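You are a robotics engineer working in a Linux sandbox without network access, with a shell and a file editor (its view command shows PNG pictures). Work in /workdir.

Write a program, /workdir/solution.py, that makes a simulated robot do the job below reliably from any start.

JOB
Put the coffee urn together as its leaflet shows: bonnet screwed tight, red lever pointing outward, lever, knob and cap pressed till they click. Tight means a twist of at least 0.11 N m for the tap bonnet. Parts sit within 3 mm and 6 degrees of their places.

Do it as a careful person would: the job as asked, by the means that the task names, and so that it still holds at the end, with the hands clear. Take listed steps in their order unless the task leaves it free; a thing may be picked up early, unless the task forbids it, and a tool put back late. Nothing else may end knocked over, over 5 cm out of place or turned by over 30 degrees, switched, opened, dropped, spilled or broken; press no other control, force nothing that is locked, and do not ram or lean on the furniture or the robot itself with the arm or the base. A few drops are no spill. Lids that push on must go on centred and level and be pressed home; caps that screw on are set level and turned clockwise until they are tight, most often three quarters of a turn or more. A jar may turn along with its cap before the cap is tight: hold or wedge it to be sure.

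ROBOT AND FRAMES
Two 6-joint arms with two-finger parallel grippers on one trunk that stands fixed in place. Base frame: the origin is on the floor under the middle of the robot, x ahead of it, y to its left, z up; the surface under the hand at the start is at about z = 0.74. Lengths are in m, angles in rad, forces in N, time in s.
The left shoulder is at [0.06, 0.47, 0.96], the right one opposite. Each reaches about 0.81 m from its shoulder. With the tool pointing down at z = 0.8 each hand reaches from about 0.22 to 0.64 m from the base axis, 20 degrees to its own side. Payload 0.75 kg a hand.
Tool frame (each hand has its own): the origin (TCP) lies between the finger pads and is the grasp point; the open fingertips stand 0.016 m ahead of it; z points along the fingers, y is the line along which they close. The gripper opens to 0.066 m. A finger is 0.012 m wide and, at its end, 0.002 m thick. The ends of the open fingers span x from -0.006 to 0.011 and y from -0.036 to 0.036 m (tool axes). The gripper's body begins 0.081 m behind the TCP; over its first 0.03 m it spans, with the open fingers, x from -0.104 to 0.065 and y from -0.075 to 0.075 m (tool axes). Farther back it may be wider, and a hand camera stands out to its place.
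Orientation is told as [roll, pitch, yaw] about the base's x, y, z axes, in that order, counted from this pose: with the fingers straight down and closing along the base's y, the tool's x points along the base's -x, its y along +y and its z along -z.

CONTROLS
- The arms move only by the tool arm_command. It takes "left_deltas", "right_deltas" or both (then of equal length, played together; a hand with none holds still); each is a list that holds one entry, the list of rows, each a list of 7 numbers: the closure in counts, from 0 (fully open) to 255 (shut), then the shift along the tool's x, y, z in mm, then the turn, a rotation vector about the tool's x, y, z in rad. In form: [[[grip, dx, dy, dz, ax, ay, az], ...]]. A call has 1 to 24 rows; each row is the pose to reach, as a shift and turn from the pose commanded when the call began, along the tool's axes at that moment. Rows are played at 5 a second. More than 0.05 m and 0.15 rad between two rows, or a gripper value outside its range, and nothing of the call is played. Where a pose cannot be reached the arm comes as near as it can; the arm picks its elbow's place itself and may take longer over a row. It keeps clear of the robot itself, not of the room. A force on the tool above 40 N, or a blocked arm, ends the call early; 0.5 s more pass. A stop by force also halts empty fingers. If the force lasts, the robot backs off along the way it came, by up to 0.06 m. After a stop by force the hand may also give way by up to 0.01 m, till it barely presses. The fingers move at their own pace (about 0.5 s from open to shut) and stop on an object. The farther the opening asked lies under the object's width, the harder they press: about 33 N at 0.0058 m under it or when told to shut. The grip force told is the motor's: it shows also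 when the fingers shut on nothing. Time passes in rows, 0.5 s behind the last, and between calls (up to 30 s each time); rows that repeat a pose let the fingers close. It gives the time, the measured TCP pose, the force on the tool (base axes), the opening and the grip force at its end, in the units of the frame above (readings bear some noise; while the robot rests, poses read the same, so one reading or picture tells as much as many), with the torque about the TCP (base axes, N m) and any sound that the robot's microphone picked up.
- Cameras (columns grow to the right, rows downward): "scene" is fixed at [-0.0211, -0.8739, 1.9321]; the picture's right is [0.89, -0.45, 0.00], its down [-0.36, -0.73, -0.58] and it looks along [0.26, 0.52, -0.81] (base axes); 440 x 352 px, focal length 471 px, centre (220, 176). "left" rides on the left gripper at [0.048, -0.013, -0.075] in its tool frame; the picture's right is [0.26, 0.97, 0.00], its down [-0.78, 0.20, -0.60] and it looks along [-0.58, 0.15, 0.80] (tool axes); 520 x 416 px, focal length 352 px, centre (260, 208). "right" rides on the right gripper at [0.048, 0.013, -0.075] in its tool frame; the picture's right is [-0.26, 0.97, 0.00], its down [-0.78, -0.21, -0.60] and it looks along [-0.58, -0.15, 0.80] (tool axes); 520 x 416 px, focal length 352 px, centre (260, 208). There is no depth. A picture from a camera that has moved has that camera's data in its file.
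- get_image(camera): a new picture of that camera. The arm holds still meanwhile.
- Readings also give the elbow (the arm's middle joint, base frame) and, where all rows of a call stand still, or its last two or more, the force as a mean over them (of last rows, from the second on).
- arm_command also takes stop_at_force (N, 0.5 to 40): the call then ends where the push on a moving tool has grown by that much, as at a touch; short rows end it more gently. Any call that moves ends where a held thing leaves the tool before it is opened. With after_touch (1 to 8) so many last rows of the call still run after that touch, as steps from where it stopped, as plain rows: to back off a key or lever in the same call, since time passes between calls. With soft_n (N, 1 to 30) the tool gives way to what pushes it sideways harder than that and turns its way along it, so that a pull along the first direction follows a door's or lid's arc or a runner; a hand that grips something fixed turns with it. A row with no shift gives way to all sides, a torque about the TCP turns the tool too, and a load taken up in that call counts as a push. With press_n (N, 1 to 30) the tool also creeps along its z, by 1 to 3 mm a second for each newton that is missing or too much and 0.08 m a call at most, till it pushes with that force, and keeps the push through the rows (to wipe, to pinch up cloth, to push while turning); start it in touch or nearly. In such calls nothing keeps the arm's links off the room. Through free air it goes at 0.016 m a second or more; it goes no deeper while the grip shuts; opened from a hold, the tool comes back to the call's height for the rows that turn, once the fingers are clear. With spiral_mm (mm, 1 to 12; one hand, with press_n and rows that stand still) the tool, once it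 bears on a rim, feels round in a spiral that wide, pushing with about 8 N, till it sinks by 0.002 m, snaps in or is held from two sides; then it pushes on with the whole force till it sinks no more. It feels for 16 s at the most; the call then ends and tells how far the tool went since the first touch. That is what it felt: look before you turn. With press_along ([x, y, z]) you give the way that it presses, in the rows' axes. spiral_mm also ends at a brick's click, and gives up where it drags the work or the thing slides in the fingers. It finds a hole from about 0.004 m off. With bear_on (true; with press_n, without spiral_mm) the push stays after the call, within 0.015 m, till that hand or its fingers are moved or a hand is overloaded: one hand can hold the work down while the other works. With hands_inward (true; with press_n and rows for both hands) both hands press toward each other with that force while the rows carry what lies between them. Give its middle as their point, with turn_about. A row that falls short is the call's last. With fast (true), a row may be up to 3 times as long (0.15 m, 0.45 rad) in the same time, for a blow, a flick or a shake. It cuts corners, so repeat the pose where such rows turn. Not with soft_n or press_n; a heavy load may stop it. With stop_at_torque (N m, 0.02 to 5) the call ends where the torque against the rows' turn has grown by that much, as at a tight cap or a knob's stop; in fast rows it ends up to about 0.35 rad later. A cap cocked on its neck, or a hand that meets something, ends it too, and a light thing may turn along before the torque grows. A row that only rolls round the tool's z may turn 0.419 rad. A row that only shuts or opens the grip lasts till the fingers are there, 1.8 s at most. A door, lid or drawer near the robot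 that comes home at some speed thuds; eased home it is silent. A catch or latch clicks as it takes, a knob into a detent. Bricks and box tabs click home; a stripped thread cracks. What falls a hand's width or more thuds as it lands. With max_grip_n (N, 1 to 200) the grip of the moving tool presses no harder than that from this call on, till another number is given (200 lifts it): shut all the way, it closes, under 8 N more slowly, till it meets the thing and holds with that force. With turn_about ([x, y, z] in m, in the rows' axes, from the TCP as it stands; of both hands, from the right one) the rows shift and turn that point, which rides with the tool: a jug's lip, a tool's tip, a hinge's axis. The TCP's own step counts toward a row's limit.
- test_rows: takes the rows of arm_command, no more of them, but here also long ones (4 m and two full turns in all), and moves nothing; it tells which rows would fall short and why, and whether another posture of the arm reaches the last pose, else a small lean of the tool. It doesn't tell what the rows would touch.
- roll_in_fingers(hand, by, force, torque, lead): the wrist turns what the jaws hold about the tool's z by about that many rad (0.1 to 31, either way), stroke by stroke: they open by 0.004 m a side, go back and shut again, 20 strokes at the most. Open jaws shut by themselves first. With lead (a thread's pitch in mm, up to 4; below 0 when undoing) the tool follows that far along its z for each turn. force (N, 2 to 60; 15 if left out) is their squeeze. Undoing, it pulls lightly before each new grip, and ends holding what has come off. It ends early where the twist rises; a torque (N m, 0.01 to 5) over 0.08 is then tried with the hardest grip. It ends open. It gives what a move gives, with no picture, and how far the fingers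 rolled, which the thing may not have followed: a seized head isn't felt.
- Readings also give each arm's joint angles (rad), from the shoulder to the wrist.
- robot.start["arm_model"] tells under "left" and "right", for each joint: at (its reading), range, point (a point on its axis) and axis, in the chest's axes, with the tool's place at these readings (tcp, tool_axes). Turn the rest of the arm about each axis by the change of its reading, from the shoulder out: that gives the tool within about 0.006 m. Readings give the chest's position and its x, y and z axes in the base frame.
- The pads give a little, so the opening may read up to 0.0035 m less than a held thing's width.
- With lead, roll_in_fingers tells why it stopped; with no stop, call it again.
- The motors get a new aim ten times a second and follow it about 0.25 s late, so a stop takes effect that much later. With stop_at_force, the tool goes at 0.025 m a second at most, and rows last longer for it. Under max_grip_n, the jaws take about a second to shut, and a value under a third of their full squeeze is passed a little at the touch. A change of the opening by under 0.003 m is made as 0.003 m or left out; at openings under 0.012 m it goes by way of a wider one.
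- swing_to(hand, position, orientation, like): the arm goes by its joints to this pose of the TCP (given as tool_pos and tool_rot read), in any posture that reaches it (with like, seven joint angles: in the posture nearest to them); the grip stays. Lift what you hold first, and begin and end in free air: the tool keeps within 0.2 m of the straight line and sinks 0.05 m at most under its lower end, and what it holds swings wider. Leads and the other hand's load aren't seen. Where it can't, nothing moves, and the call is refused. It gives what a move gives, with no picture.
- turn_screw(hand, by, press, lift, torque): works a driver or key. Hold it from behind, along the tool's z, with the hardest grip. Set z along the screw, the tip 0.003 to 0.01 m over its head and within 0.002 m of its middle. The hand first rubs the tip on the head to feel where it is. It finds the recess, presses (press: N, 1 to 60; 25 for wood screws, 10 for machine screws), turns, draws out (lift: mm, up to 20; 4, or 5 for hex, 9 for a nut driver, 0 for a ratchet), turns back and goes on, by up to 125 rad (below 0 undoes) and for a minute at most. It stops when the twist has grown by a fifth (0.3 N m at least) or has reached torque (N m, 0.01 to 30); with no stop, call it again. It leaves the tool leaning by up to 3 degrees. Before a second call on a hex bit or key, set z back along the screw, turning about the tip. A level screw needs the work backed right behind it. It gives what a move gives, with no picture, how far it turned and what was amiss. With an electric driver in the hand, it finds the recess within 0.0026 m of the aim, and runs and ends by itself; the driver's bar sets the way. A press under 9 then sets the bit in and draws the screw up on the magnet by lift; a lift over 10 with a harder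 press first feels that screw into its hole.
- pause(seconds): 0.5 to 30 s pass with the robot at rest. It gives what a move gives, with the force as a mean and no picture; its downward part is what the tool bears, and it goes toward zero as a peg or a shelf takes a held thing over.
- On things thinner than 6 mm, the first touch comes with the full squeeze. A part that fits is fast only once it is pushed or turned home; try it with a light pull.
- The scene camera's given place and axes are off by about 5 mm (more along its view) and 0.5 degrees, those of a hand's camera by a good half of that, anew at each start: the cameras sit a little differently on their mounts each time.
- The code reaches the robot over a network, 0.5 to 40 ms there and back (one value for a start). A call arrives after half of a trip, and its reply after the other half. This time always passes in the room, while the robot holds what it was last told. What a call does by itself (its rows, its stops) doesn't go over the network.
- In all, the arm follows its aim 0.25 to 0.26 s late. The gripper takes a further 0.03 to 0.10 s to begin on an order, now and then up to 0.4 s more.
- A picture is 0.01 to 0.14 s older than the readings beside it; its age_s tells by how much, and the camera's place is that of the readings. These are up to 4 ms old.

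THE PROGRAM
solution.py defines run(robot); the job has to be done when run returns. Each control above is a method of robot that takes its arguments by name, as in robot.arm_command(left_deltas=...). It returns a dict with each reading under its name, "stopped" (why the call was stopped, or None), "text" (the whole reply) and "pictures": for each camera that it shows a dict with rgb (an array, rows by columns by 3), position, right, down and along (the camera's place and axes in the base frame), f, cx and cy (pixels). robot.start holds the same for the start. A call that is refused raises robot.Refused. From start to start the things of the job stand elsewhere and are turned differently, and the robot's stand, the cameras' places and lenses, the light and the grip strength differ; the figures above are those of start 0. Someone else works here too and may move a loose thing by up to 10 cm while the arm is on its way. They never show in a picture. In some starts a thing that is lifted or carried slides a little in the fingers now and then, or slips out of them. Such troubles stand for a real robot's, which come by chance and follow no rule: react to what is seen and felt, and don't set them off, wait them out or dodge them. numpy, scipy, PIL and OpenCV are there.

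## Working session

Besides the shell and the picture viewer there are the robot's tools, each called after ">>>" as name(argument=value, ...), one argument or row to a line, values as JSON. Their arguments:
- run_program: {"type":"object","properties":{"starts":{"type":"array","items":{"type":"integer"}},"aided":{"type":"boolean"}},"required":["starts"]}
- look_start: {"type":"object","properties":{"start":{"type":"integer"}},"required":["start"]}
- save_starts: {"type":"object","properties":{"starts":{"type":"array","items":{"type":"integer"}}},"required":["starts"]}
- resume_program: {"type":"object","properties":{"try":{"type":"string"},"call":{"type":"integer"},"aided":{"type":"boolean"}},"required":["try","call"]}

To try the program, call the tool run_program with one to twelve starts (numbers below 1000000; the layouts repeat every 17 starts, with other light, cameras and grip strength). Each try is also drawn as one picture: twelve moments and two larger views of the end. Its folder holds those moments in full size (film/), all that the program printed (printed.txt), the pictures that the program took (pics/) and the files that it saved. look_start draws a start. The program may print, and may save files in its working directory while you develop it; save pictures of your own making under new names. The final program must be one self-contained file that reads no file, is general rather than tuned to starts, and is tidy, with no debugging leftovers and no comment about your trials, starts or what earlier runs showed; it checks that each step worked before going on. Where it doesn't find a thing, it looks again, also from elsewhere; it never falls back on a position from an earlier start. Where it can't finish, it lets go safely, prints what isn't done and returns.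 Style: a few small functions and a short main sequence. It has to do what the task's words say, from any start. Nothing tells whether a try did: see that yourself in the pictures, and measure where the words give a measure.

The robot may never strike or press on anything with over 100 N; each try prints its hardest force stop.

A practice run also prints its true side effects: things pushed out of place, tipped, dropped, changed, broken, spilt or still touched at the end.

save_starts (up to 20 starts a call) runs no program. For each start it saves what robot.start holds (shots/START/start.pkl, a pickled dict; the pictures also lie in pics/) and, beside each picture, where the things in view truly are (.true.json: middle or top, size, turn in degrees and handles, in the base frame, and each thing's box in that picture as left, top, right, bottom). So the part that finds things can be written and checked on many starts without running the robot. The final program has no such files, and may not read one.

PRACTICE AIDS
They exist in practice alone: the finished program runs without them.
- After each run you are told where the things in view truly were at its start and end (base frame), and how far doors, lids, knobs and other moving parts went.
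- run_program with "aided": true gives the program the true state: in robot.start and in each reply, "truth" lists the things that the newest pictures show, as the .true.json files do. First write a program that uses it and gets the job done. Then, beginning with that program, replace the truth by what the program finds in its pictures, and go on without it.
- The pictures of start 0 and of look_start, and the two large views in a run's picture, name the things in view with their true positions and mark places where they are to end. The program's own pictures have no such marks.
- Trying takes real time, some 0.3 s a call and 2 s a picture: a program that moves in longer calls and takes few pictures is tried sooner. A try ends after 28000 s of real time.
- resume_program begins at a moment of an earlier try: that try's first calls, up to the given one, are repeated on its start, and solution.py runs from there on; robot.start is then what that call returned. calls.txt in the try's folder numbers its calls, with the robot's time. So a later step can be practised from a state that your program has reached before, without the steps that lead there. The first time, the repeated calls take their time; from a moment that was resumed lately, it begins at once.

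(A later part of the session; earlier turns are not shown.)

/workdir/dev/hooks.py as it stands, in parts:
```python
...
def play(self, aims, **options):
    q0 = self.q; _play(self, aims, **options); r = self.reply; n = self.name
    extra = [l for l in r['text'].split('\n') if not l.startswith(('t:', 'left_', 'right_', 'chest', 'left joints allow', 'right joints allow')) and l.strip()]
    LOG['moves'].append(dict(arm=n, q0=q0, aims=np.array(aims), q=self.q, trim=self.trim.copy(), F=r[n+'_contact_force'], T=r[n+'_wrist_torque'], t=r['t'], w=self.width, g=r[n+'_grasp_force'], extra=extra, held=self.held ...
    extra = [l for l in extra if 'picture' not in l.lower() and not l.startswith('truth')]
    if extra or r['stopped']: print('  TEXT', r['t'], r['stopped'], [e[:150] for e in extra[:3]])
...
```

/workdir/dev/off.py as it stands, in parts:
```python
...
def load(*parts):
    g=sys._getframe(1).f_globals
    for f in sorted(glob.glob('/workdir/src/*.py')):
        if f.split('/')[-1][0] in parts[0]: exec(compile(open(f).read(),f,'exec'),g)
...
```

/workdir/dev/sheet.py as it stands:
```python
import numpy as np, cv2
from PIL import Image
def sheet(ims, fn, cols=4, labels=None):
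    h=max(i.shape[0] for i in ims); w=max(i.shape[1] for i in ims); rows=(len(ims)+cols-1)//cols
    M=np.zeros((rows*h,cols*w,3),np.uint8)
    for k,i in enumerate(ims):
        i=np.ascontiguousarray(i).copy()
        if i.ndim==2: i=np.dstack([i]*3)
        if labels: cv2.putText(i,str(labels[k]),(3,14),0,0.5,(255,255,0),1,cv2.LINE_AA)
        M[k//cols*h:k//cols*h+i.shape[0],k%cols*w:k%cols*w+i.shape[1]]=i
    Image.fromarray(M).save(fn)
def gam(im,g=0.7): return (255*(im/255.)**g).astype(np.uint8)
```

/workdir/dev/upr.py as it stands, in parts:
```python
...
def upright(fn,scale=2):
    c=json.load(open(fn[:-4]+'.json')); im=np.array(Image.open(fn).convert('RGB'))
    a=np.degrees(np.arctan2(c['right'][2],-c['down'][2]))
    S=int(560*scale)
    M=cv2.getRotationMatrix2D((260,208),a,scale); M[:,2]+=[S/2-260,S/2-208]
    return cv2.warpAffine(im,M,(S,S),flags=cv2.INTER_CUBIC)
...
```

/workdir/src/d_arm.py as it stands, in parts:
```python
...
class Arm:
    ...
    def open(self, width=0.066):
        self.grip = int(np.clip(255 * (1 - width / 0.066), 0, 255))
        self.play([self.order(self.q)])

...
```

```bash
cd /workdir; sed -i "s/extra = \[l for l in extra if 'picture' not in l.lower() and not l.startswith('truth')\]/extra = [l for l in extra if 'picture' not in l.lower() and not l.startswith(('truth', 'stops so far'))]/" dev/hooks.py; grep -v "^\.$" runs/015_start18/printed.txt | grep -v "  fit" | sed 's/urn \[.*//' | head -120 | cut -c1-130
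```

```text
cwd /workdir/runs/015_start18 [0.543, -0.079, 0.827]
== plunger 21:22:27
 route right 0.5 tilt 10 None
 width 5.7 31.8
 hover h 76.7 lat [-0.3 -0.1] lean 0.1 F [-0.5 -0.8 -1.4] T [12.0 -7.0  0.0]
 floor 36
 hover h 74.0 lat [-0.3 -0.3] lean 0.2 F [-1.7 -1.2 -1.9] T [  9.0 -13.0   3.0]
 lowered h 46.5 lat [0.5 0.7] lean 0.2 F [-0.2 -0.9  1.8] T [-1.0 -6.0 -1.0]
   TRUTH plunger v20/20 z [ 46.0 112.0] lat [135.6  -0.7] tilt 0 yaw 17.0 
 push 4 h 46.2 lat [0.5 0.8] lean 0.2 F [1.1 2.0 9.1] T [8.0 2.0 0.0]
   TRUTH plunger v21/21 z [ 46.0 112.0] lat [136.6  -0.7] tilt 0 yaw 17.0 
== spring 21:23:30
 route right 0.6 tilt 20 None
 width 12.0 11.5
 hover h 115.5 lat [0.3 0.5] lean 0.5 F [1.1 1.2 0.0] T [ 6.0 -2.0 -3.0]
 floor 73.3
 hover h 112.6 lat [ 0.5 -0.2] lean 0.4 F [ 0.9  1.3 -0.2] T [ 0.0  3.0 -3.0]
 lowered h 77.6 lat [0.5 0.8] lean 0.5 F [-0.9 -0.2  1.5] T [ 14.0 -11.0   0.0]
   TRUTH spring v28/28 z [76.0 92.0] lat [135.7  -1.7] tilt 1 yaw -39.0 
   TRUTH spring v29/29 z [76.0 92.0] lat [135.6  -0.7] tilt 0 yaw -39.0 
== bonnet 21:24:41
 route right 0.7 tilt 20 None
 width 36.8 17.6
 hover h 114.8 lat [-0.3 -0.3] lean 0.5 F [-0.3  0.5 -2.0] T [ 7.0 -2.0 -1.0]
 floor 58
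 hover h 112.6 lat [0.4 0.3] lean 0.6 F [-0.4 -0.8 -0.7] T [ 10.0 -13.0   3.0]
 lowered h 69.8 lat [0.4 0.4] lean 0.6 F [-1.1 -1.5  1.0] T [24.0 -9.0  7.0]
   TRUTH bonnet v36/36 z [ 70.0 104.0] lat [135.6  -0.7] tilt 0 yaw 143.0 
 push 6 h 69.3 lat [0.4 0.6] lean 0.7 F [ 1.1  1.6 11.5] T [  2.0 -11.0   8.0]
 turn 0 -13 got -13.3 h 69.1 lat [0.3 0.5] lean 0.9 F [-3.0 -5.8  7.9] T [ 16.0 -18.0   9.0]
 turn 0 -26 got -26.3 h 69.4 lat [0.5 0.2] lean 1.0 F [-2.0 -5.3  7.0] T [ 12.0 -15.0   8.0]
   TRUTH bonnet v37/37 z [ 70.0 104.0] lat [135.6  -0.7] tilt 0 yaw 117.0 
 turn 1 0 got -0.5 h 69.3 lat [-0.0 -0.1] lean 0.9 F [-1.3 -3.0  6.1] T [ 35.0 -20.0   5.0]
 turn 1 -26 got -26.0 h 69.2 lat [ 0.1 -0.0] lean 1.1 F [-3.4 -6.4  7.9] T [16.0 -5.0  8.0]
   TRUTH bonnet v38/38 z [ 70.0 104.0] lat [136.5   0.3] tilt 0 yaw 65.0 
 turn 2 0 got -0.0 h 69.2 lat [0.0 0.0] lean 0.9 F [-3.3 -5.0  7.8] T [12.0 -6.0  4.0]
 turn 2 -26 got -26.1 h 69.2 lat [-0.3 -0.1] lean 1.0 F [-3.8 -5.7  6.8] T [ 15.0 -18.0   6.0]
   TRUTH bonnet v39/39 z [ 69.0 103.0] lat [136.5   0.3] tilt 0 yaw 13.0 
 turn 3 0 got -0.3 h 69.4 lat [1.7 0.6] lean 0.9 F [-1.2 -2.2  5.6] T [ 23.0 -12.0   4.0]
 turn 3 -26 got -26.2 h 69.2 lat [ 1.7 -0.2] lean 1.1 F [-0.4 -3.6  6.1] T [ 23.0 -13.0   9.0]
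   TRUTH bonnet v40/40 z [ 69.0 103.0] lat [136.5   0.3] tilt 0 yaw -38.0 
 turn 4 0 got -0.2 h 68.4 lat [0.5 0.3] lean 0.9 F [-4.1 -5.3  8.4] T [18.0  3.0  4.0]
 turn 4 -26 got -26.3 h 68.3 lat [ 0.9 -0.1] lean 1.0 F [-3.5 -6.8  8.3] T [ 19.0 -13.0   8.0]
   TRUTH bonnet v41/41 z [ 69.0 103.0] lat [136.5   0.3] tilt 0 yaw 271.0 
 turn 5 0 got -0.0 h 67.9 lat [ 1.1 -0.1] lean 0.8 F [-1.2 -4.3  6.5] T [ 8.0 -4.0  4.0]
 turn 5 -26 got -26.1 h 67.7 lat [ 1.0 -0.3] lean 1.0 F [-4.9 -5.2  6.8] T [ 16.0 -18.0   7.0]
   TRUTH bonnet v42/42 z [ 68.0 102.0] lat [136.5   0.3] tilt 0 yaw 219.0 
 turn 6 0 got -0.3 h 66.7 lat [ 0.6 -0.5] lean 1.0 F [-1.8 -3.7  6.3] T [ 19.0 -16.0   3.0]
 turn 6 -26 got -25.9 h 66.8 lat [ 0.5 -1.0] lean 0.9 F [-2.6 -5.6  6.8] T [ 17.0 -10.0   4.0]
   TRUTH bonnet v43/43 z [ 68.0 102.0] lat [135.6   0.3] tilt 0 yaw 167.0 
 turn 7 0 got 0.0 h 66.7 lat [ 0.7 -0.4] lean 0.9 F [-1.4 -3.2  5.3] T [ 21.0 -17.0   6.0]
 turn 7 -26 got -25.9 h 66.7 lat [ 0.8 -0.7] lean 1.0 F [-2.5 -6.3  6.4] T [ 13.0 -20.0   9.0]
   TRUTH bonnet v44/44 z [ 68.0 102.0] lat [135.6   0.3] tilt 0 yaw 116.0 
 turn 8 0 got -0.1 h 66.7 lat [ 1.3 -0.4] lean 0.8 F [-2.8 -3.6  5.8] T [ 12.0 -13.0   7.0]
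 turn 8 -26 got -26.5 h 66.6 lat [ 1.3 -1.2] lean 1.0 F [-5.0 -8.3  7.7] T [ 19.0 -15.0   7.0]
   TRUTH bonnet v45/45 z [ 68.0 102.0] lat [135.6   0.3] tilt 0 yaw 63.0 
 turn 9 0 got -0.3 h 66.2 lat [ 1.6 -0.5] lean 0.8 F [-1.7 -2.6  5.3] T [ 13.0 -18.0   4.0]
 turn 9 -26 got -26.1 h 66.2 lat [ 1.5 -1.5] lean 1.0 F [-4.8 -7.1  7.9] T [ 16.0 -13.0   8.0]
   TRUTH bonnet v46/46 z [ 67.0 101.0] lat [135.5   1.3] tilt 0 yaw 11.0 
 turn 10 0 got -0.3 h 67.3 lat [ 1.0 -0.7] lean 1.0 F [-5.0 -6.2  7.9] T [ 19.0 -12.0   8.0]
 turn 10 -26 got -26.2 h 67.0 lat [ 0.7 -1.5] lean 0.9 F [-5.5 -8.0  8.7] T [ 11.0 -18.0   5.0]
   TRUTH bonnet v47/47 z [ 67.0 101.0] lat [135.6   0.3] tilt 0 yaw -41.0 
 turn 11 0 got -0.8 h 67.0 lat [ 0.2 -0.9] lean 0.9 F [-4.1 -7.0  7.7] T [20.0 -5.0  4.0]
 turn 11 -26 got -26.4 h 66.7 lat [ 0.2 -1.5] lean 0.9 F [-5.6 -7.1  8.8] T [18.0 -9.0  3.0]
   TRUTH bonnet v48/48 z [ 67.0 101.0] lat [135.6   0.3] tilt 0 yaw 268.0 
 turn 12 0 got -0.5 h 66.7 lat [ 1.8 -0.9] lean 0.7 F [-2.9 -3.7  6.8] T [ 19.0 -22.0   6.0]
 turn 12 -26 got -26.6 h 66.7 lat [ 1.4 -1.7] lean 0.9 F [-3.9 -6.9  7.4] T [15.0 -4.0  4.0]
   TRUTH bonnet v49/49 z [ 66.0 100.0] lat [135.6   0.3] tilt 0 yaw 215.0 
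 turn 13 0 got -0.5 h 67.8 lat [ 2.1 -0.7] lean 0.7 F [-2.1 -4.2  7.3] T [ 8.0 -3.0  1.0]
 turn 13 -26 got -26.2 h 67.7 lat [ 1.9 -1.8] lean 0.7 F [-2.8 -4.9  7.1] T [ 16.0 -12.0   7.0]
   TRUTH bonnet v50/50 z [ 66.0 100.0] lat [135.6   0.3] tilt 0 yaw 163.0 
 turn 14 0 got 0.0 h 66.8 lat [ 0.7 -0.9] lean 0.8 F [-1.9 -5.1  7.1] T [13.0 -5.0  6.0]
 turn 14 -26 got -26.2 h 66.6 lat [ 0.7 -1.6] lean 0.9 F [-5.1 -8.2  7.3] T [ 20.0 -11.0  10.0]
   TRUTH bonnet v51/51 z [ 66.0 100.0] lat [135.6   0.3] tilt 0 yaw 111.0 
 turn 15 0 got -1.0 h 67.1 lat [ 1.2 -0.7] lean 0.9 F [-2.3 -3.9  6.0] T [34.0  0.0  2.0]
 turn 15 -26 got -26.7 h 67.0 lat [ 1.2 -1.6] lean 1.1 F [-4.0 -7.6  7.6] T [ 20.0 -18.0   5.0]
   TRUTH bonnet v52/52 z [ 66.0 100.0] lat [135.6   0.3] tilt 0 yaw 61.0 
 turn 16 0 got 0.0 h 66.9 lat [ 0.8 -0.8] lean 0.7 F [-3.5 -4.1  6.8] T [ 19.0 -10.0   4.0]
 turn 16 -26 got -26.2 h 66.6 lat [ 0.7 -1.4] lean 0.8 F [-3.8 -5.9  6.6] T [  9.0 -13.0  11.0]
   TRUTH bonnet v53/53 z [65.0 99.0] lat [135.6   0.3] tilt 0 yaw 8.0 
 turn 17 0 got -0.5 h 66.3 lat [ 1.5 -0.5] lean 0.8 F [-1.7 -4.6  5.9] T [19.0  1.0  6.0]
 turn 17 -26 got -26.5 h 65.9 lat [ 1.2 -1.7] lean 1.0 F [-3.0 -6.2  6.8] T [  4.0 -12.0   7.0]
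   TRUTH bonnet v54/54 z [65.0 99.0] lat [135.6   0.3] tilt 0 yaw -44.0 
 turn 18 0 got -0.8 h 65.8 lat [ 0.9 -0.8] lean 0.8 F [-1.7 -4.2  5.7] T [32.0 -1.0  5.0]
 turn 18 -26 got -26.3 h 65.8 lat [ 0.9 -1.8] lean 1.0 F [-2.8 -5.6  6.4] T [13.0 -9.0  6.0]
   TRUTH bonnet v55/55 z [65.0 99.0] lat [135.6   0.3] tilt 0 yaw 265.0 
 turn 19 0 got -0.2 h 65.6 lat [-0.0 -1.0] lean 1.0 F [-4.8 -6.3  8.1] T [ 19.0 -20.0   4.0]
 turn 19 -26 got -26.4 h 65.8 lat [-0.1 -1.4] lean 1.0 F [-6.5 -9.2  7.7] T [ 28.0 -16.0   4.0]
   TRUTH bonnet v56/56 z [64.0 98.0] lat [135.6   0.3] tilt 0 yaw 212.0 
 turn 20 0 got -0.5 h 66.4 lat [ 1.0 -0.8] lean 0.9 F [-4.4 -6.0  7.0] T [17.0 -9.0  5.0]
 turn 20 -26 got -26.0 h 66.2 lat [ 0.7 -1.8] lean 1.0 F [-3.6 -6.6  7.4] T [ 20.0 -14.0  11.0]
   TRUTH bonnet v57/57 z [64.0 98.0] lat [135.6   0.3] tilt 0 yaw 160.0 
 turn 21 0 got 0.7 h 65.6 lat [ 0.4 -1.2] lean 0.7 F [-2.8 -3.7  6.2] T [11.0 -7.0 15.0]
 turn 21 -26 got -24.7 h 63.1 lat [-0.1 -1.6] lean 1.0 F [-3.5 -5.6  5.1] T [ 21.0 -10.0  28.0]
   TRUTH bonnet v58/58 z [64.0 98.0] lat [135.6   0.3] tilt 0 yaw 142.0 
   TRUTH bonnet v59/59 z [64.0 98.0] lat [136.5   0.3] tilt 0 yaw 143.0 
== lever 21:32:42
 route right 0.6 tilt 10 None
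 width 16.8 32.8
 hover h 115.1 lat [-0.0 -0.3] lean 0.8 F [0.8 1.7 0.1] T [-9.0  9.0 -1.0]
 floor 93
 hover h 111.3 lat [-0.3 -0.4] lean 0.7 F [-1.9 -2.3 -0.9] T [  8.0 -15.0   2.0]
 lowered h 98.8 lat [1.1 0.6] lean 0.6 F [4.9 3.9 4.8] T [-19.0  12.0  -1.0]
   TRUTH lever v66/66 z [ 98.0 121.0] lat [152.6   0.5] tilt 3 yaw 1.0 
 push 4 h 98.7 lat [0.8 0.2] lean 0.6 F [1.4 1.6 8.4] T [-2.0 -5.0  4.0]
 push 8 h 98.5 lat [ 0.8 -0.2] lean 0.4 F [-1.4 -1.0 11.9] T [10.0 -8.0  0.0]
 push 12 h 97.8 lat [ 1.5 -0.4] lean 0.2 F [-0.5  3.2 15.9] T [-4.0 15.0 -4.0]
   TRUTH lever v67/67 z [ 97.0 120.0] lat [152.5   1.5] tilt 4 yaw 1.0 
  TEXT 504.9 None ['heard: snap']
 push 16 h 97.1 lat [1.6 0.2] lean 0.7 F [-0.1  8.8 20.6] T [-19.0  23.0  -6.0]
 push 20 h 96.2 lat [2.9 0.2] lean 1.6 F [-4.2  7.6 21.6] T [ 6.0 24.0  0.0]
   TRUTH lever v68/68 z [ 99.0 119.0] lat [152.5   1.5] tilt 0 yaw 1.0 
 push 24 h 95.7 lat [3.3 0.1] lean 2.2 F [-8.5  5.9 26.1] T [19.0 16.0 -1.0]
 push 28 h 91.8 lat [4.8 0.2] lean 2.8 F [-11.5   6.5  24.7] T [40.0 22.0 15.0]
   TRUTH lever v69/69 z [ 99.0 119.0] lat [152.5   1.5] tilt 0 yaw 1.0 
 ease h 92.8 lat [3.4 0.2] lean 2.7 F [-5.5 -8.3 -6.3] T [ 42.0 -17.0  12.0]
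   TRUTH lever v70/70 z [ 99.0 119.0] lat [152.5   1.5] tilt 0 yaw 1.0 
```

```bash
cd /workdir; grep -v "^\.$" runs/015_start21/printed.txt | grep -v "None \['stops so far" | grep -v "  fit" | sed 's/urn \[.*//' | head -130 | cut -c1-140
```

```text
cwd /workdir/runs/015_start21 [0.509, 0.016, 0.827]
== seal 21:22:27
 route right 0.8 tilt 20 None
 width 16.0 3.9
 hover h 62.8 lat [-0.8  0.2] lean 0.2 F [ 3.1  2.0 -0.3] T [-2.0 15.0 -1.0]
 floor 41.0
 hover h 62.3 lat [0.5 0.1] lean 0.6 F [ 3.6  3.1 -0.4] T [-11.0  10.0   0.0]
 lowered h 54.4 lat [0.6 0.7] lean 0.3 F [ 4.1  4.3 -0.1] T [8.0 1.0 0.0]
   TRUTH seal v20/20 z [57.0 85.0] lat [  4.3 124.8] tilt 2 yaw 158.0 
 push 4 h 51.9 lat [-0.3 -0.2] lean 0.2 F [0.4 0.9 5.3] T [  6.0 -12.0  -2.0]
 push 8 h 40.3 lat [-3.1 -4.3] lean 1.7 F [2.1 1.3 7.9] T [-3.0  5.0 -2.0]
 push 12 h 40.2 lat [-2.6 -4.1] lean 0.9 F [-5.4 -7.4 23.1] T [-20.0  -8.0  -4.0]
   TRUTH seal v21/21 z [56.0 84.0] lat [  4.3 124.8] tilt 2 yaw 159.0 
 push 16 h 40.3 lat [-2.7 -4.2] lean 1.0 F [-4.6 -9.6 25.4] T [-41.0 -12.0  -3.0]
 push 20 h 40.3 lat [-2.7 -4.2] lean 1.0 F [ -7.5 -14.9  27.5] T [-36.0 -30.0  -1.0]
   TRUTH seal v22/22 z [56.0 84.0] lat [  4.3 124.8] tilt 2 yaw 159.0 
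 push 24 h 40.6 lat [-2.9 -4.0] lean 1.6 F [ -5.7 -16.8  33.2] T [-48.0 -29.0  -6.0]
  TEXT 77.9 stopped in row 3 (right hand): the force on the tool passed its limit at 42 N (the readings are from after the stop); the comman
 push 28 h 41.0 lat [-3.2 -2.8] lean 1.7 F [2.6 2.5 2.4] T [-3.0  6.0 -1.0]
   TRUTH seal v23/23 z [56.0 84.0] lat [  4.3 124.8] tilt 2 yaw 160.0 
 ease h 41.1 lat [-3.3 -2.7] lean 1.7 F [-0.6 -0.6 -1.6] T [ 8.0 -5.0 -3.0]
   TRUTH seal v24/24 z [56.0 84.0] lat [  4.3 124.8] tilt 2 yaw 160.0 
== tube 21:23:42
 route right 0.5 tilt 20 None
 width 10.6 20.7
 hover h 87.5 lat [-0.3 -2.3] lean 0.8 F [ 2.4  2.5 -1.4] T [-4.0  6.0  1.0]
 floor 49.00000000000006
 hover h 86.3 lat [0.5 0.1] lean 0.4 F [-2.1 -1.7 -2.6] T [ 5.0 -9.0  0.0]
 lowered h 82.4 lat [-0.6  0.4] lean 0.5 F [-4.8 -3.5 -2.3] T [ 14.0 -12.0  -3.0]
   TRUTH tube v31/31 z [ 81.0 203.0] lat [  3.3 123.7] tilt 1 yaw 89.0 
 push 5 h 74.9 lat [-2.5 -1.6] lean 1.2 F [1.9 0.8 3.4] T [ 10.0 -15.0  -2.0]
   TRUTH tube v32/32 z [ 73.0 195.0] lat [  4.3 124.8] tilt 1 yaw 89.0 
 push 4 h 67.4 lat [-3.6 -2.4] lean 1.7 F [1.9 2.0 2.2] T [-6.0 11.0  1.0]
 push 8 h 55.1 lat [-5.2 -4.9] lean 2.2 F [1.9 2.0 3.5] T [ 3.0 11.0 -1.0]
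 ease h 54.9 lat [-5.2 -4.7] lean 2.2 F [-2.7 -2.3 -2.5] T [ 14.0 -20.0  -1.0]
   TRUTH tube v33/33 z [ 46.0 168.0] lat [  5.3 124.8] tilt 0 yaw 92.0 
== cap 21:24:35
 route right 0.5 tilt 20 None
 width 19.2 29.0
 hover h 173.1 lat [0.3 0.7] lean 0.4 F [-4.8 -3.2 -2.6] T [  4.0 -19.0   0.0]
 floor 147.00000000000003
 hover h 173.1 lat [ 0.8 -0.8] lean 0.5 F [-0.7 -0.7 -2.4] T [  3.0 -13.0   0.0]
 lowered h 158.3 lat [0.4 0.8] lean 0.3 F [0.0 0.1 1.2] T [14.0 -9.0 -3.0]
   TRUTH cap v40/40 z [157.0 174.0] lat [  4.3 123.8] tilt 1 yaw 225.0 
 push 4 h 158.1 lat [-0.5 -0.0] lean 0.5 F [-5.0 -4.2  6.2] T [ 11.0 -22.0   0.0]
 push 8 h 158.0 lat [-0.5 -0.0] lean 0.5 F [ 1.1  2.0 12.2] T [  9.0 -14.0   1.0]
  TEXT 164.7 None ['heard: snap', 'stops so far: 1, the hardest at 42 N']
 push 12 h 156.1 lat [-6.9  6.7] lean 0.7 F [ 4.2  1.8 16.5] T [-18.0  -9.0  -1.0]
   TRUTH cap v41/41 z [155.0 173.0] lat [ 12.7 118.2] tilt 2 yaw 225.0 
 ease h 156.3 lat [-6.9  6.8] lean 0.7 F [ 0.6 -1.0 -0.9] T [ 12.0 -18.0   2.0]
   TRUTH cap v42/42 z [155.0 174.0] lat [ 12.7 118.2] tilt 5 yaw 225.0 
TROUBLE not placed
== pump 21:25:43
 route right 1.7 tilt 50 None
 width 10.6 28.5
 hover h 52.8 lat [ 0.4 -0.3] lean 0.4 F [ 4.2  5.9 -0.6] T [-12.0   2.0   0.0]
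 floor 32
 hover h 49.9 lat [ 0.2 -0.3] lean 0.4 F [-1.0 -1.9 -1.4] T [ 12.0 -14.0   3.0]
 lowered h 38.8 lat [0.8 0.1] lean 0.2 F [ 0.1 -0.2 -0.9] T [ 8.0 -3.0  2.0]
   TRUTH pump v48/48 z [ 38.0 184.0] lat [3.8 0.6] tilt 0 yaw 58.0 
 push 4 h 38.8 lat [0.8 0.0] lean 0.1 F [0.8 0.7 7.2] T [ 29.0 -20.0   2.0]
   TRUTH pump v49/49 z [ 38.0 184.0] lat [3.8 0.6] tilt 0 yaw 58.0 
== basket 21:26:35
 route right 2.3 tilt 40 None
 width 19.2 28.5
 hover h 186.7 lat [-1.2 -0.4] lean 0.8 F [6.6 7.4 1.3] T [-6.0 15.0 -1.0]
 floor 115.50000000000003
 hover h 186.9 lat [-0.8 -0.2] lean 0.8 F [-4.8 -5.6 -2.5] T [18.0 -2.0  2.0]
 lowered h 115.0 lat [0.7 0.5] lean 0.4 F [ 5.1  6.4 -1.4] T [-10.0  13.0  -3.0]
   TRUTH basket v55/55 z [115.0 163.0] lat [ 2.8 -0.5] tilt 0 yaw 90.0 
 push 4 h 107.8 lat [-1.7 -1.9] lean 1.4 F [1.5 0.5 5.3] T [-13.0   3.0   0.0]
   TRUTH basket v56/56 z [108.0 156.0] lat [4.7 1.6] tilt 0 yaw 89.0 
== spreader 21:28:16
 route left 0.9 tilt 30 None
 width 21.5 28.8
 hover h 190.1 lat [ 0.2 -0.3] lean 0.7 F [ 5.1 -4.0  1.0] T [ 7.0 19.0  0.0]
 floor 148.00000000000003
 hover h 188.1 lat [ 0.3 -1.3] lean 0.7 F [ 3.1 -2.2 -0.3] T [16.0 11.0  0.0]
 lowered h 161.1 lat [ 0.2 -0.7] lean 0.6 F [-4.6  3.3 -0.5] T [-13.0 -12.0   2.0]
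   TRUTH spreader v62/62 z [155.0 177.0] lat [2.7 2.5] tilt 1 yaw 21.0 
 push 4 h 160.8 lat [-0.2 -0.5] lean 0.5 F [-3.4  2.4 10.2] T [-14.0 -23.0   4.0]
   TRUTH spreader v63/63 z [156.0 175.0] lat [3.8 0.6] tilt 0 yaw 21.0 
== lid 21:29:58
 route left 0.7 tilt 30 None
 width 38.8 28.6
 hover h 181.3 lat [0.6 1.2] lean 0.3 F [ 4.4 -4.5  0.4] T [ 8.0 11.0  3.0]
 floor 157.5
 hover h 177.5 lat [-0.2 -0.8] lean 0.6 F [ 2.6 -2.2 -1.5] T [ 3.0 -1.0 -2.0]
 lowered h 167.4 lat [ 1.1 -1.4] lean 0.7 F [-0.5  0.4 -0.5] T [-11.0 -19.0   2.0]
   TRUTH lid v69/69 z [167.0 206.0] lat [2.8 0.5] tilt 0 yaw 55.0 
 push 4 h 167.5 lat [-0.2 -0.1] lean 0.2 F [ 1.9 -1.3  8.7] T [  2.0  22.0 -15.0]
   TRUTH lid v70/70 z [167.0 206.0] lat [ 3.8 -0.4] tilt 0 yaw 56.0 
== knob 21:31:13
 route left 0.8 tilt 30 None
 width 34.2 29.0
 hover h 212.1 lat [ 0.5 -0.3] lean 0.3 F [-1.0  0.0 -1.0] T [ 1.0 -5.0 -1.0]
 floor 191.40000000000003
 hover h 207.5 lat [0.3 0.2] lean 0.3 F [-3.9  4.5 -2.7] T [-11.0  -9.0   0.0]
 lowered h 199.0 lat [ 0.3 -0.0] lean 0.4 F [-5.0  4.7 -1.5] T [-15.0  -9.0   3.0]
   TRUTH knob v77/77 z [199.0 229.0] lat [ 3.8 -0.4] tilt 1 yaw 34.0 
 push 4 h 198.4 lat [-0.4  0.6] lean 0.1 F [ 4.3 -3.7  1.7] T [-6.0  2.0 -2.0]
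 push 8 h 197.8 lat [-1.1  0.9] lean 0.1 F [ 5.6 -4.8  5.6] T [-16.0 -21.0  -1.0]
 push 12 h 197.8 lat [-1.3  1.0] lean 0.1 F [ 5.6 -5.4  9.3] T [-29.0 -15.0  -1.0]
   TRUTH knob v78/78 z [198.0 227.0] lat [ 4.9 -1.4] tilt 0 yaw 34.0 
 push 16 h 197.5 lat [-1.3  1.3] lean 0.4 F [ 12.0 -11.0  17.4] T [-22.0  -4.0   1.0]
  TEXT 410.4 None ['heard: snap', 'stops so far: 1, the hardest at 42 N']
 push 20 h 197.2 lat [-3.1  1.6] lean 0.7 F [ 13.8 -12.7  21.7] T [-10.0 -12.0   2.0]
   TRUTH knob v79/79 z [197.0 227.0] lat [ 5.9 -1.3] tilt 2 yaw 33.0 
 push 24 h 196.7 lat [-4.0  2.3] lean 1.0 F [ 12.7 -13.4  23.5] T [-28.0 -21.0   5.0]
 push 28 h 195.1 lat [-4.8  3.4] lean 1.5 F [  9.9 -11.3  24.3] T [-34.0 -39.0   9.0]
   TRUTH knob v80/80 z [197.0 228.0] lat [ 5.9 -1.3] tilt 2 yaw 33.0 
 ease h 194.6 lat [-2.5  2.6] lean 1.0 F [ 3.6 -3.5 -0.2] T [-19.0  -9.0  -1.0]
   TRUTH knob v81/81 z [197.0 226.0] lat [ 3.8 -0.4] tilt 0 yaw 33.0 
```

```bash
cd /workdir; grep -v "^\.$" runs/015_start33/printed.txt | grep -v "None \['stops so far" | grep -v "  fit" | sed 's/urn \[.*//' | grep -v hover | head -75 | cut -c1-120; echo; grep -v "  fit" runs/015_start23/printed.txt | sed 's/urn \[.*//' | grep -E -A3 "turn (19|20|21) 0|== |lowered" | grep -v hover| cut -c1-120 | head -50; ls runs/015_start21/film; python3 -c "
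from PIL import Image; print(Image.open('/workdir/runs/015_start21/film.png').size)"
```

```text
cwd /workdir/runs/015_start33 [0.53, -0.079, 0.827]
== pump 21:22:26
 route right 1.0 tilt 40 None
 width 10.5 28.8
 floor 32
 lowered h 40.1 lat [ 0.2 -0.3] lean 0.2 F [-0.3  0.3 -1.4] T [-8.0  2.0 -3.0]
   TRUTH pump v19/19 z [ 38.0 184.0] lat [ 3.4 -1.0] tilt 0 yaw 160.0 
 push 4 h 39.7 lat [-0.8  0.3] lean 0.1 F [-1.6 -2.6  7.8] T [  5.0 -27.0   4.0]
   TRUTH pump v20/20 z [ 38.0 184.0] lat [ 3.4 -1.0] tilt 0 yaw 161.0 
== basket 21:23:25
 route right 0.8 tilt 30 None
 width 18.6 29.2
 floor 101.50000000000003
 lowered h 107.9 lat [0.8 0.1] lean 0.5 F [1.8 1.1 1.7] T [ 8.0 -3.0 -1.0]
   TRUTH basket v26/26 z [108.0 156.0] lat [4.4 0.1] tilt 0 yaw -67.0 
 push 4 h 107.8 lat [ 0.4 -0.4] lean 0.3 F [-1.7 -0.9  6.8] T [ 19.0 -29.0   0.0]
   TRUTH basket v27/27 z [108.0 156.0] lat [4.4 0.1] tilt 0 yaw -67.0 
== spreader 21:24:59
 route left 2.1 tilt 50 None
 width 22.9 29.1
 floor 153.00000000000003
 lowered h 156.3 lat [ 0.6 -0.1] lean 0.5 F [-3.4  3.5  1.0] T [-10.0 -12.0  -8.0]
   TRUTH spreader v33/33 z [156.0 175.0] lat [4.4 0.1] tilt 0 yaw 155.0 
 push 4 h 156.0 lat [ 0.6 -0.1] lean 0.5 F [ 4.2 -6.5 11.4] T [10.0  2.0  4.0]
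   TRUTH spreader v34/34 z [156.0 175.0] lat [3.4 0.0] tilt 0 yaw 155.0 
== lid 21:26:23
 route left 2.0 tilt 50 None
 width 38.4 29.1
 floor 157.5
 lowered h 168.7 lat [ 0.5 -1.0] lean 0.3 F [ 4.5 -4.2  0.6] T [ 7.0  7.0 -2.0]
   TRUTH lid v40/40 z [167.0 206.0] lat [3.4 0.0] tilt 0 yaw 0.0 
 push 4 h 168.3 lat [ 0.4 -0.7] lean 0.1 F [ 4.6 -6.8  9.9] T [  8.0 -22.0  16.0]
   TRUTH lid v41/41 z [167.0 206.0] lat [3.4 0.0] tilt 0 yaw -1.0 
== knob 21:27:34
 route left 1.4 tilt 50 None
 width 34.4 29.2
 floor 194.40000000000003
 lowered h 199.3 lat [ 0.8 -0.2] lean 0.2 F [ 5.2 -5.4  1.0] T [ 9.0 14.0 -1.0]
   TRUTH knob v48/48 z [199.0 229.0] lat [2.4 0.0] tilt 1 yaw 227.0 
 push 4 h 197.9 lat [-0.3  0.9] lean 0.4 F [-2.4  1.9  5.5] T [-14.0 -27.0   2.0]
 push 8 h 197.7 lat [-0.4  1.1] lean 0.5 F [ 3.8 -4.2 12.8] T [-25.0 -19.0  -2.0]
  TEXT 283.0 None ['heard: snap']
 push 12 h 196.8 lat [-1.5  1.9] lean 0.9 F [ 4.3 -5.3 14.6] T [-35.0 -33.0  -5.0]
   TRUTH knob v49/49 z [197.0 226.0] lat [ 4.4 -0.9] tilt 0 yaw 227.0 
 push 16 h 196.8 lat [-1.5  1.9] lean 0.9 F [ 12.7 -12.9  21.9] T [-31.0 -25.0  -3.0]
 push 20 h 195.8 lat [-2.3  2.9] lean 1.4 F [ 12.4 -14.3  25.7] T [-43.0 -45.0   2.0]
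   TRUTH knob v50/50 z [197.0 226.0] lat [ 5.5 -1.9] tilt 0 yaw 227.0 
  TEXT 286.3 stopped in row 2 (left hand): the force on the tool passed its limit at 40 N (the readings are from after t
 push 24 h 195.7 lat [-2.6  3.4] lean 1.5 F [-4.8  4.3 -3.4] T [-16.0 -20.0   2.0]
  TEXT 287.8 stopped in row 5 (left hand): the force on the tool passed its limit at 48 N (the readings are from after t
 push 28 h 195.2 lat [-3.0  4.4] lean 1.9 F [-1.7  1.5 -1.6] T [ 4.0 -8.0 -3.0]
   TRUTH knob v51/51 z [197.0 227.0] lat [ 4.4 -0.9] tilt 0 yaw 227.0 
 ease h 195.2 lat [-3.0  4.3] lean 1.9 F [ 0.4 -0.8 -1.0] T [ 9.0 -3.0  1.0]
   TRUTH knob v52/52 z [197.0 226.0] lat [ 4.4 -0.9] tilt 0 yaw 227.0 
== seal 21:29:22
 route right 1.0 tilt 30 None
 width 15.8 3.2
 floor 40.0
 lowered h 51.3 lat [ 1.0 -0.1] lean 0.1 F [-3.7 -0.5  1.7] T [ 5.0 -7.0 -5.0]
   TRUTH seal v59/59 z [55.0 84.0] lat [  4.0 125.1] tilt 3 yaw 232.0 
 push 4 h 49.2 lat [ 0.0 -2.2] lean 0.9 F [3.5 3.1 4.2] T [ 0.0 -4.0  6.0]
 push 8 h 40.2 lat [-1.6 -7.9] lean 2.1 F [-0.1 -0.4  4.9] T [  9.0 -19.0 -11.0]
 ease h 40.3 lat [-1.6 -7.7] lean 2.0 F [ 5.9  2.6 -2.8] T [-7.0  5.0  3.0]
   TRUTH seal v60/60 z [52.0 84.0] lat [  4.0 126.1] tilt 13 yaw 230.0 
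== tube 21:30:52
 route right 0.4 tilt 10 None
 width 10.9 20.6
 floor 45.00000000000004
 lowered h 70.7 lat [1.3 0.3] lean 0.5 F [7.1 3.8 3.9] T [-14.0  25.0   4.0]
   TRUTH tube v67/67 z [ 71.0 193.0] lat [  3.0 127.1] tilt 0 yaw 90.0 
 push 4 h 68.9 lat [0.8 0.4] lean 0.5 F [-0.7  0.7  7.1] T [ 9.0 -2.0  0.0]
 push 8 h 64.9 lat [ 0.1 -1.7] lean 1.2 F [2.3 1.2 8.0] T [20.0 -8.0 -1.0]
 push 12 h 50.4 lat [-3.8 -1.5] lean 1.3 F [ 4.6 -0.3  5.3] T [-15.0 -12.0   1.0]
   TRUTH tube v68/68 z [ 50.0 173.0] lat [  6.0 127.2] tilt 4 yaw 89.0 
 push 16 h 45.0 lat [-3.6 10.7] lean 1.1 F [ 8.1  0.0 16.0] T [-16.0  -6.0   0.0]

== plunger 21:22:29
 route right 0.4 tilt 10 None
 width 5.6 30.1
--
 lowered h 45.4 lat [0.0 0.8] lean 0.1 F [-2.9 -3.0  0.9] T [ 17.0 -13.0   1.0]
   TRUTH plunger v20/20 z [ 46.0 112.0] lat [135.2  -0.7] tilt 0 yaw -34.0 
 push 4 h 45.4 lat [0.1 0.7] lean 0.1 F [-2.3 -2.8  8.0] T [ 23.0 -23.0   3.0]
   TRUTH plunger v21/21 z [ 46.0 112.0] lat [135.1   0.3] tilt 0 yaw -34.0 
== spring 21:23:33
 route right 0.7 tilt 20 None
 width 12.3 6.5
--
 lowered h 73.1 lat [1.2 1.3] lean 0.1 F [-1.2 -1.1  0.7] T [ 16.0 -14.0   7.0]
   TRUTH spring v28/28 z [76.0 92.0] lat [136.1   0.4] tilt 0 yaw 189.0 
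   TRUTH spring v29/29 z [76.0 92.0] lat [136.1   0.4] tilt 0 yaw 189.0 
== bonnet 21:24:42
 route right 0.7 tilt 20 None
 width 36.1 18.1
--
 lowered h 70.4 lat [-0.4  0.5] lean 0.3 F [-1.6 -1.6  2.1] T [-4.0  0.0  2.0]
   TRUTH bonnet v36/36 z [ 70.0 106.0] lat [136.2  -0.5] tilt 3 yaw 272.0 
 push 6 h 69.8 lat [-0.0 -0.4] lean 0.6 F [ 1.6 -1.2 10.0] T [  5.0 -27.0  14.0]
 turn 0 -13 got -13.6 h 70.0 lat [-0.1 -0.4] lean 0.9 F [-2.1 -4.8  6.7] T [ 11.0 -23.0   7.0]
--
 turn 19 0 got -0.2 h 63.9 lat [-1.1  0.1] lean 0.8 F [-2.8 -4.1  8.5] T [ 12.0 -14.0   6.0]
 turn 19 -26 got -27.3 h 63.7 lat [-1.3  0.5] lean 1.4 F [-3.7 -7.6 10.3] T [ 29.0 -26.0  11.0]
   TRUTH bonnet v56/56 z [64.0 98.0] lat [136.2  -0.5] tilt 0 yaw -27.0 
 turn 20 0 got -0.6 h 63.4 lat [-0.8 -0.1] lean 0.8 F [-1.5 -4.6  8.0] T [ 14.0 -10.0   8.0]
 turn 20 -26 got -25.8 h 63.2 lat [-1.2 -0.2] lean 1.3 F [-3.4 -7.1  7.6] T [ 12.0 -14.0  31.0]
   TRUTH bonnet v57/57 z [64.0 98.0] lat [136.1   0.4] tilt 0 yaw -79.0 
 turn 21 0 got 1.5 h 61.0 lat [-1.3 -0.4] lean 0.9 F [-2.6 -3.1  8.0] T [ 4.0 13.0 32.0]
 turn 21 -26 got -25.9 h 58.1 lat [-1.2  0.2] lean 1.6 F [-2.1 -6.5  6.7] T [42.0 -8.0 22.0]
   TRUTH bonnet v58/58 z [64.0 98.0] lat [136.1   0.4] tilt 0 yaw 272.0 
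   TRUTH bonnet v59/59 z [64.0 98.0] lat [136.2  -0.5] tilt 0 yaw 272.0 
== lever 21:32:47
 route right 0.8 tilt 10 None
 width 16.8 32.8
--
 lowered h 95.6 lat [0.1 0.3] lean 0.2 F [-1.0 -1.1  1.8] T [12.0 -8.0  5.0]
   TRUTH lever v66/66 z [ 99.0 121.0] lat [152.3  -0.3] tilt 3 yaw 3.0 
 push 4 h 95.2 lat [-0.1  0.1] lean 0.4 F [ 0.9  2.0 10.4] T [-12.0   3.0   0.0]
  TEXT 504.0 None ['heard: snap']
00_0s.png
01_22s.png
02_45s.png
03_67s.png
04_90s.png
05_116s.png
06_147s.png
07_183s.png
08_227s.png
09_282s.png
10_349s.png
11_417s.png
(1280, 1000)
```

View /workdir/runs/015_start21/film.png

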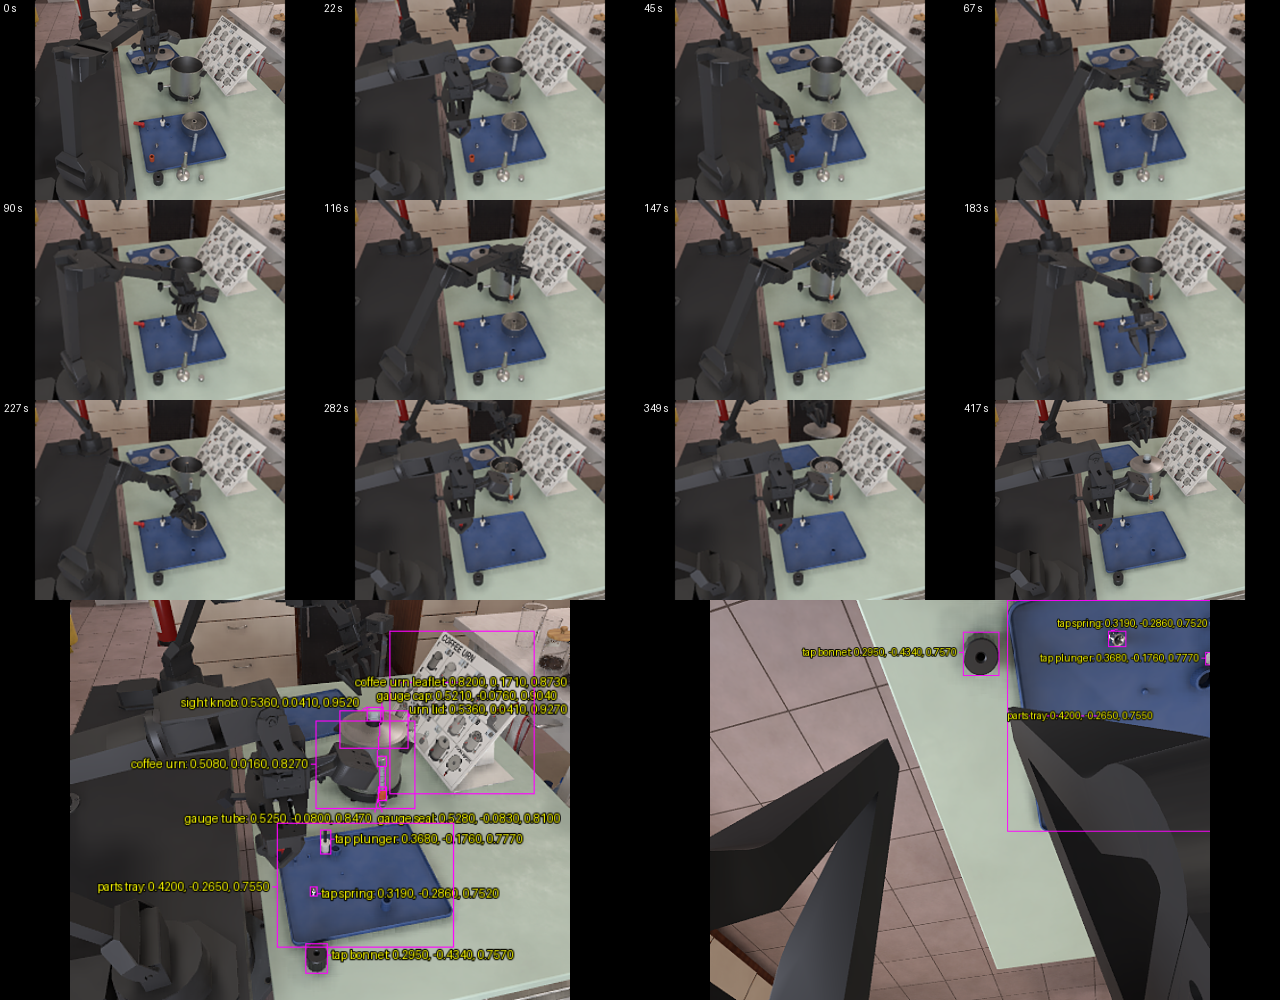

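```bash
cd /workdir; python3 - <<'E'
import pickle,glob
L=pickle.load(open('runs/006_start0/log.pkl','rb'))
print([(i,l['tag']) for i,l in enumerate(L)])
E
ls view runs/00[2-8]*/ | head -80
```

```text
[(0, 'tap lever'), (1, 'tap plunger'), (2, 'tap plunger'), (3, 'gauge cap'), (4, 'gauge seal'), (5, 'tap bonnet'), (6, 'pump'), (7, 'pump'), (8, 'tube'), (9, 'basket'), (10, 'basket'), (11, 'spring'), (12, 'tap'), (13, 'tap'), (14, 'tap'), (15, 'gauge'), (16, 'gauge'), (17, 'urn'), (18, 'urn'), (19, 'tap'), (20, 'tap'), (21, 'sight knob'), (22, 'water spreader'), (23, 'water spreader'), (24, 'urn lid'), (25, 'urn lid')]
runs/002_start1/:
pics

runs/003_start0/:
calls.txt
film
film.png
pics
printed.txt
solution.py

runs/004_start0/:
calls.txt
film
film.png
pics
printed.txt
solution.py

runs/005_start0/:
calls.txt
film
film.png
pics
printed.txt
solution.py

runs/006_start0/:
calls.txt
film
film.png
log.pkl
pics
printed.txt
solution.py

runs/007_start0/:
calls.txt
film
film.png
pics
printed.txt
solution.py

runs/008_start0/:
calls.txt
film
film.png
log.pkl
pics
printed.txt
solution.py

view:
a.png
b.png
left.png
m0.png
m1.png
m2.png
right.png
s0.png
s1.png
s2.png
```

```bash
cd /workdir; ls runs/00[345]*/pics/*.png; cat dev/upr.py dev/ortho.py | head -50; grep -n "swing_to\|get_image" runs/004_start0/calls.txt | head -20
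```

```text
runs/003_start0/pics/000_left.png
runs/003_start0/pics/000_right.png
runs/003_start0/pics/000_scene.png
runs/003_start0/pics/006_right.png
runs/004_start0/pics/000_left.png
runs/004_start0/pics/000_right.png
runs/004_start0/pics/000_scene.png
runs/005_start0/pics/000_left.png
runs/005_start0/pics/000_right.png
runs/005_start0/pics/000_scene.png
runs/005_start0/pics/004_right.png
runs/005_start0/pics/007_right.png
runs/005_start0/pics/009_right.png
runs/005_start0/pics/011_right.png
runs/005_start0/pics/015_left.png
runs/005_start0/pics/017_left.png
runs/005_start0/pics/020_left.png
runs/005_start0/pics/022_left.png
import sys,json,numpy as np,cv2
from PIL import Image
def upright(fn,scale=2):
    c=json.load(open(fn[:-4]+'.json')); im=np.array(Image.open(fn).convert('RGB'))
    a=np.degrees(np.arctan2(c['right'][2],-c['down'][2]))
    S=int(560*scale)
    M=cv2.getRotationMatrix2D((260,208),a,scale); M[:,2]+=[S/2-260,S/2-208]
    return cv2.warpAffine(im,M,(S,S),flags=cv2.INTER_CUBIC)
if __name__=='__main__':
    ims=[upright(f,float(sys.argv[2])) for f in sys.argv[3:]]
    n=2 if len(ims)>1 else 1
    while len(ims)%n: ims.append(ims[0]*0)
    Image.fromarray(np.vstack([np.hstack(ims[i:i+n]) for i in range(0,len(ims),n)])).save(sys.argv[1])
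import sys,pickle; sys.path.insert(0,'dev')
from sheet import *; from geo import *
from base import rpy2R
def ortho(cam,o,ex,ey,xr,yr,sc,grid=10,g=.55):
    X,Y=np.meshgrid(np.arange(xr[0],xr[1],1/sc),np.arange(yr[1],yr[0],-1/sc))
    uv=cam.px(o+(X[...,None]*ex+Y[...,None]*ey)/1000).astype(np.float32)
    im=cv2.remap(gam(cam.pic['rgb'],g),uv,None,cv2.INTER_CUBIC);ov=im.copy()
    for x in np.arange(np.ceil(xr[0]/grid)*grid,xr[1],grid):
        u=int((x-xr[0])*sc);cv2.line(ov,(u,0),(u,9999),(0,255,255),1)
    for y in np.arange(np.ceil(yr[0]/grid)*grid,yr[1],grid):
        v=int((yr[1]-y)*sc);cv2.line(ov,(0,v),(9999,v),(0,255,255),1)
    im=cv2.addWeighted(im,.8,ov,.2,0)
    for x in np.arange(np.ceil(xr[0]/grid)*grid,xr[1],grid): cv2.putText(im,'%g'%x,(int((x-xr[0])*sc)-8,12),0,.35,(255,255,0))
    for y in np.arange(np.ceil(yr[0]/grid)*grid,yr[1],grid): cv2.putText(im,'%g'%y,(0,int((yr[1]-y)*sc)+4),0,.35,(255,255,0))
    return im
if __name__=='__main__':
    L=pickle.load(open('runs/009_start2/log.pkl','rb'));ims=[]
    for i,ax in((12,0),(14,1)):
        l=L[i];p=np.array(l['r']['right_tool_pos']);R=rpy2R(l['r']['right_tool_rot'])
        ims.append(ortho(Cam(l['pic']),p,R[:,ax],-R[:,2],(-130,110),(-40,260),2.6,20))
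    l=L[16];ims.append(ortho(Cam(l['pic']),np.array([0,-.47,0]),np.array([1,0,0]),np.array([0,0,1]),(0,320),(680,1000),2,20))
    sheet(ims,'view/a.png',3)
    c=Cam(L[17]['pic']);print([c.hit([519-u/.8,415-v/.8],z).round(3) for z in(.78,.8,.82) for u,v in((137,107),(416,268))])
    c=Cam(L[18]['pic']);print([c.hit([519-u/.8,415-v/.8],z).round(3) for z in(.78,.8,.82) for u,v in((0,300),(310,80))])
3:3 4.4 s swing_to
```

```bash
cd /workdir; python3 dev/upr.py view/a.png 0.65 runs/005_start0/pics/0{04,07,09,11}_right.png; python3 dev/upr.py view/b.png 0.65 runs/005_start0/pics/0{15,17,20,22}_left.png; python3 -c "
from PIL import Image;import numpy as np
Image.fromarray(np.hstack([np.array(Image.open('view/a.png')),np.array(Image.open('view/b.png'))])).resize((1100,550)).save('view/a.png')"
```

```text
(no output)
```

View /workdir/view/a.png

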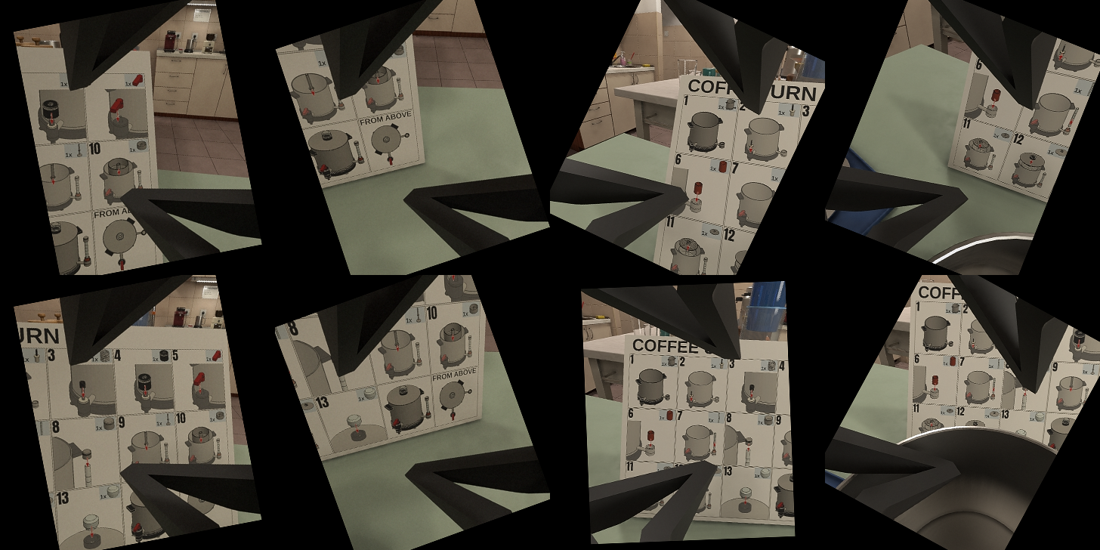

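```bash
cd /workdir; python3 - <<'E'
import sys;sys.path.insert(0,'dev')
from upr import *
def crop(fn,cx,cy,h):
    k=2200/275/2; im=upright('runs/005_start0/pics/'+fn+'.png',560*k*0+275*8/560)
    c=im[int((cy-h)*8):int((cy+h)*8),int((cx-h)*8):int((cx+h)*8)]
    c=(255*(c/255.)**.6).astype(np.uint8)
    return cv2.resize(c,(400,400),interpolation=cv2.INTER_CUBIC)
ims=[crop('017_left',165,100,28),crop('017_left',225,115,32),crop('011_right',130,135,30),crop('007_right',60,150,32),crop('009_right',75,185,35),crop('009_right',140,185,32)]
Image.fromarray(np.vstack([np.hstack(ims[:3]),np.hstack(ims[3:])])).save('view/a.png')
E
```

```text
(no output)
```

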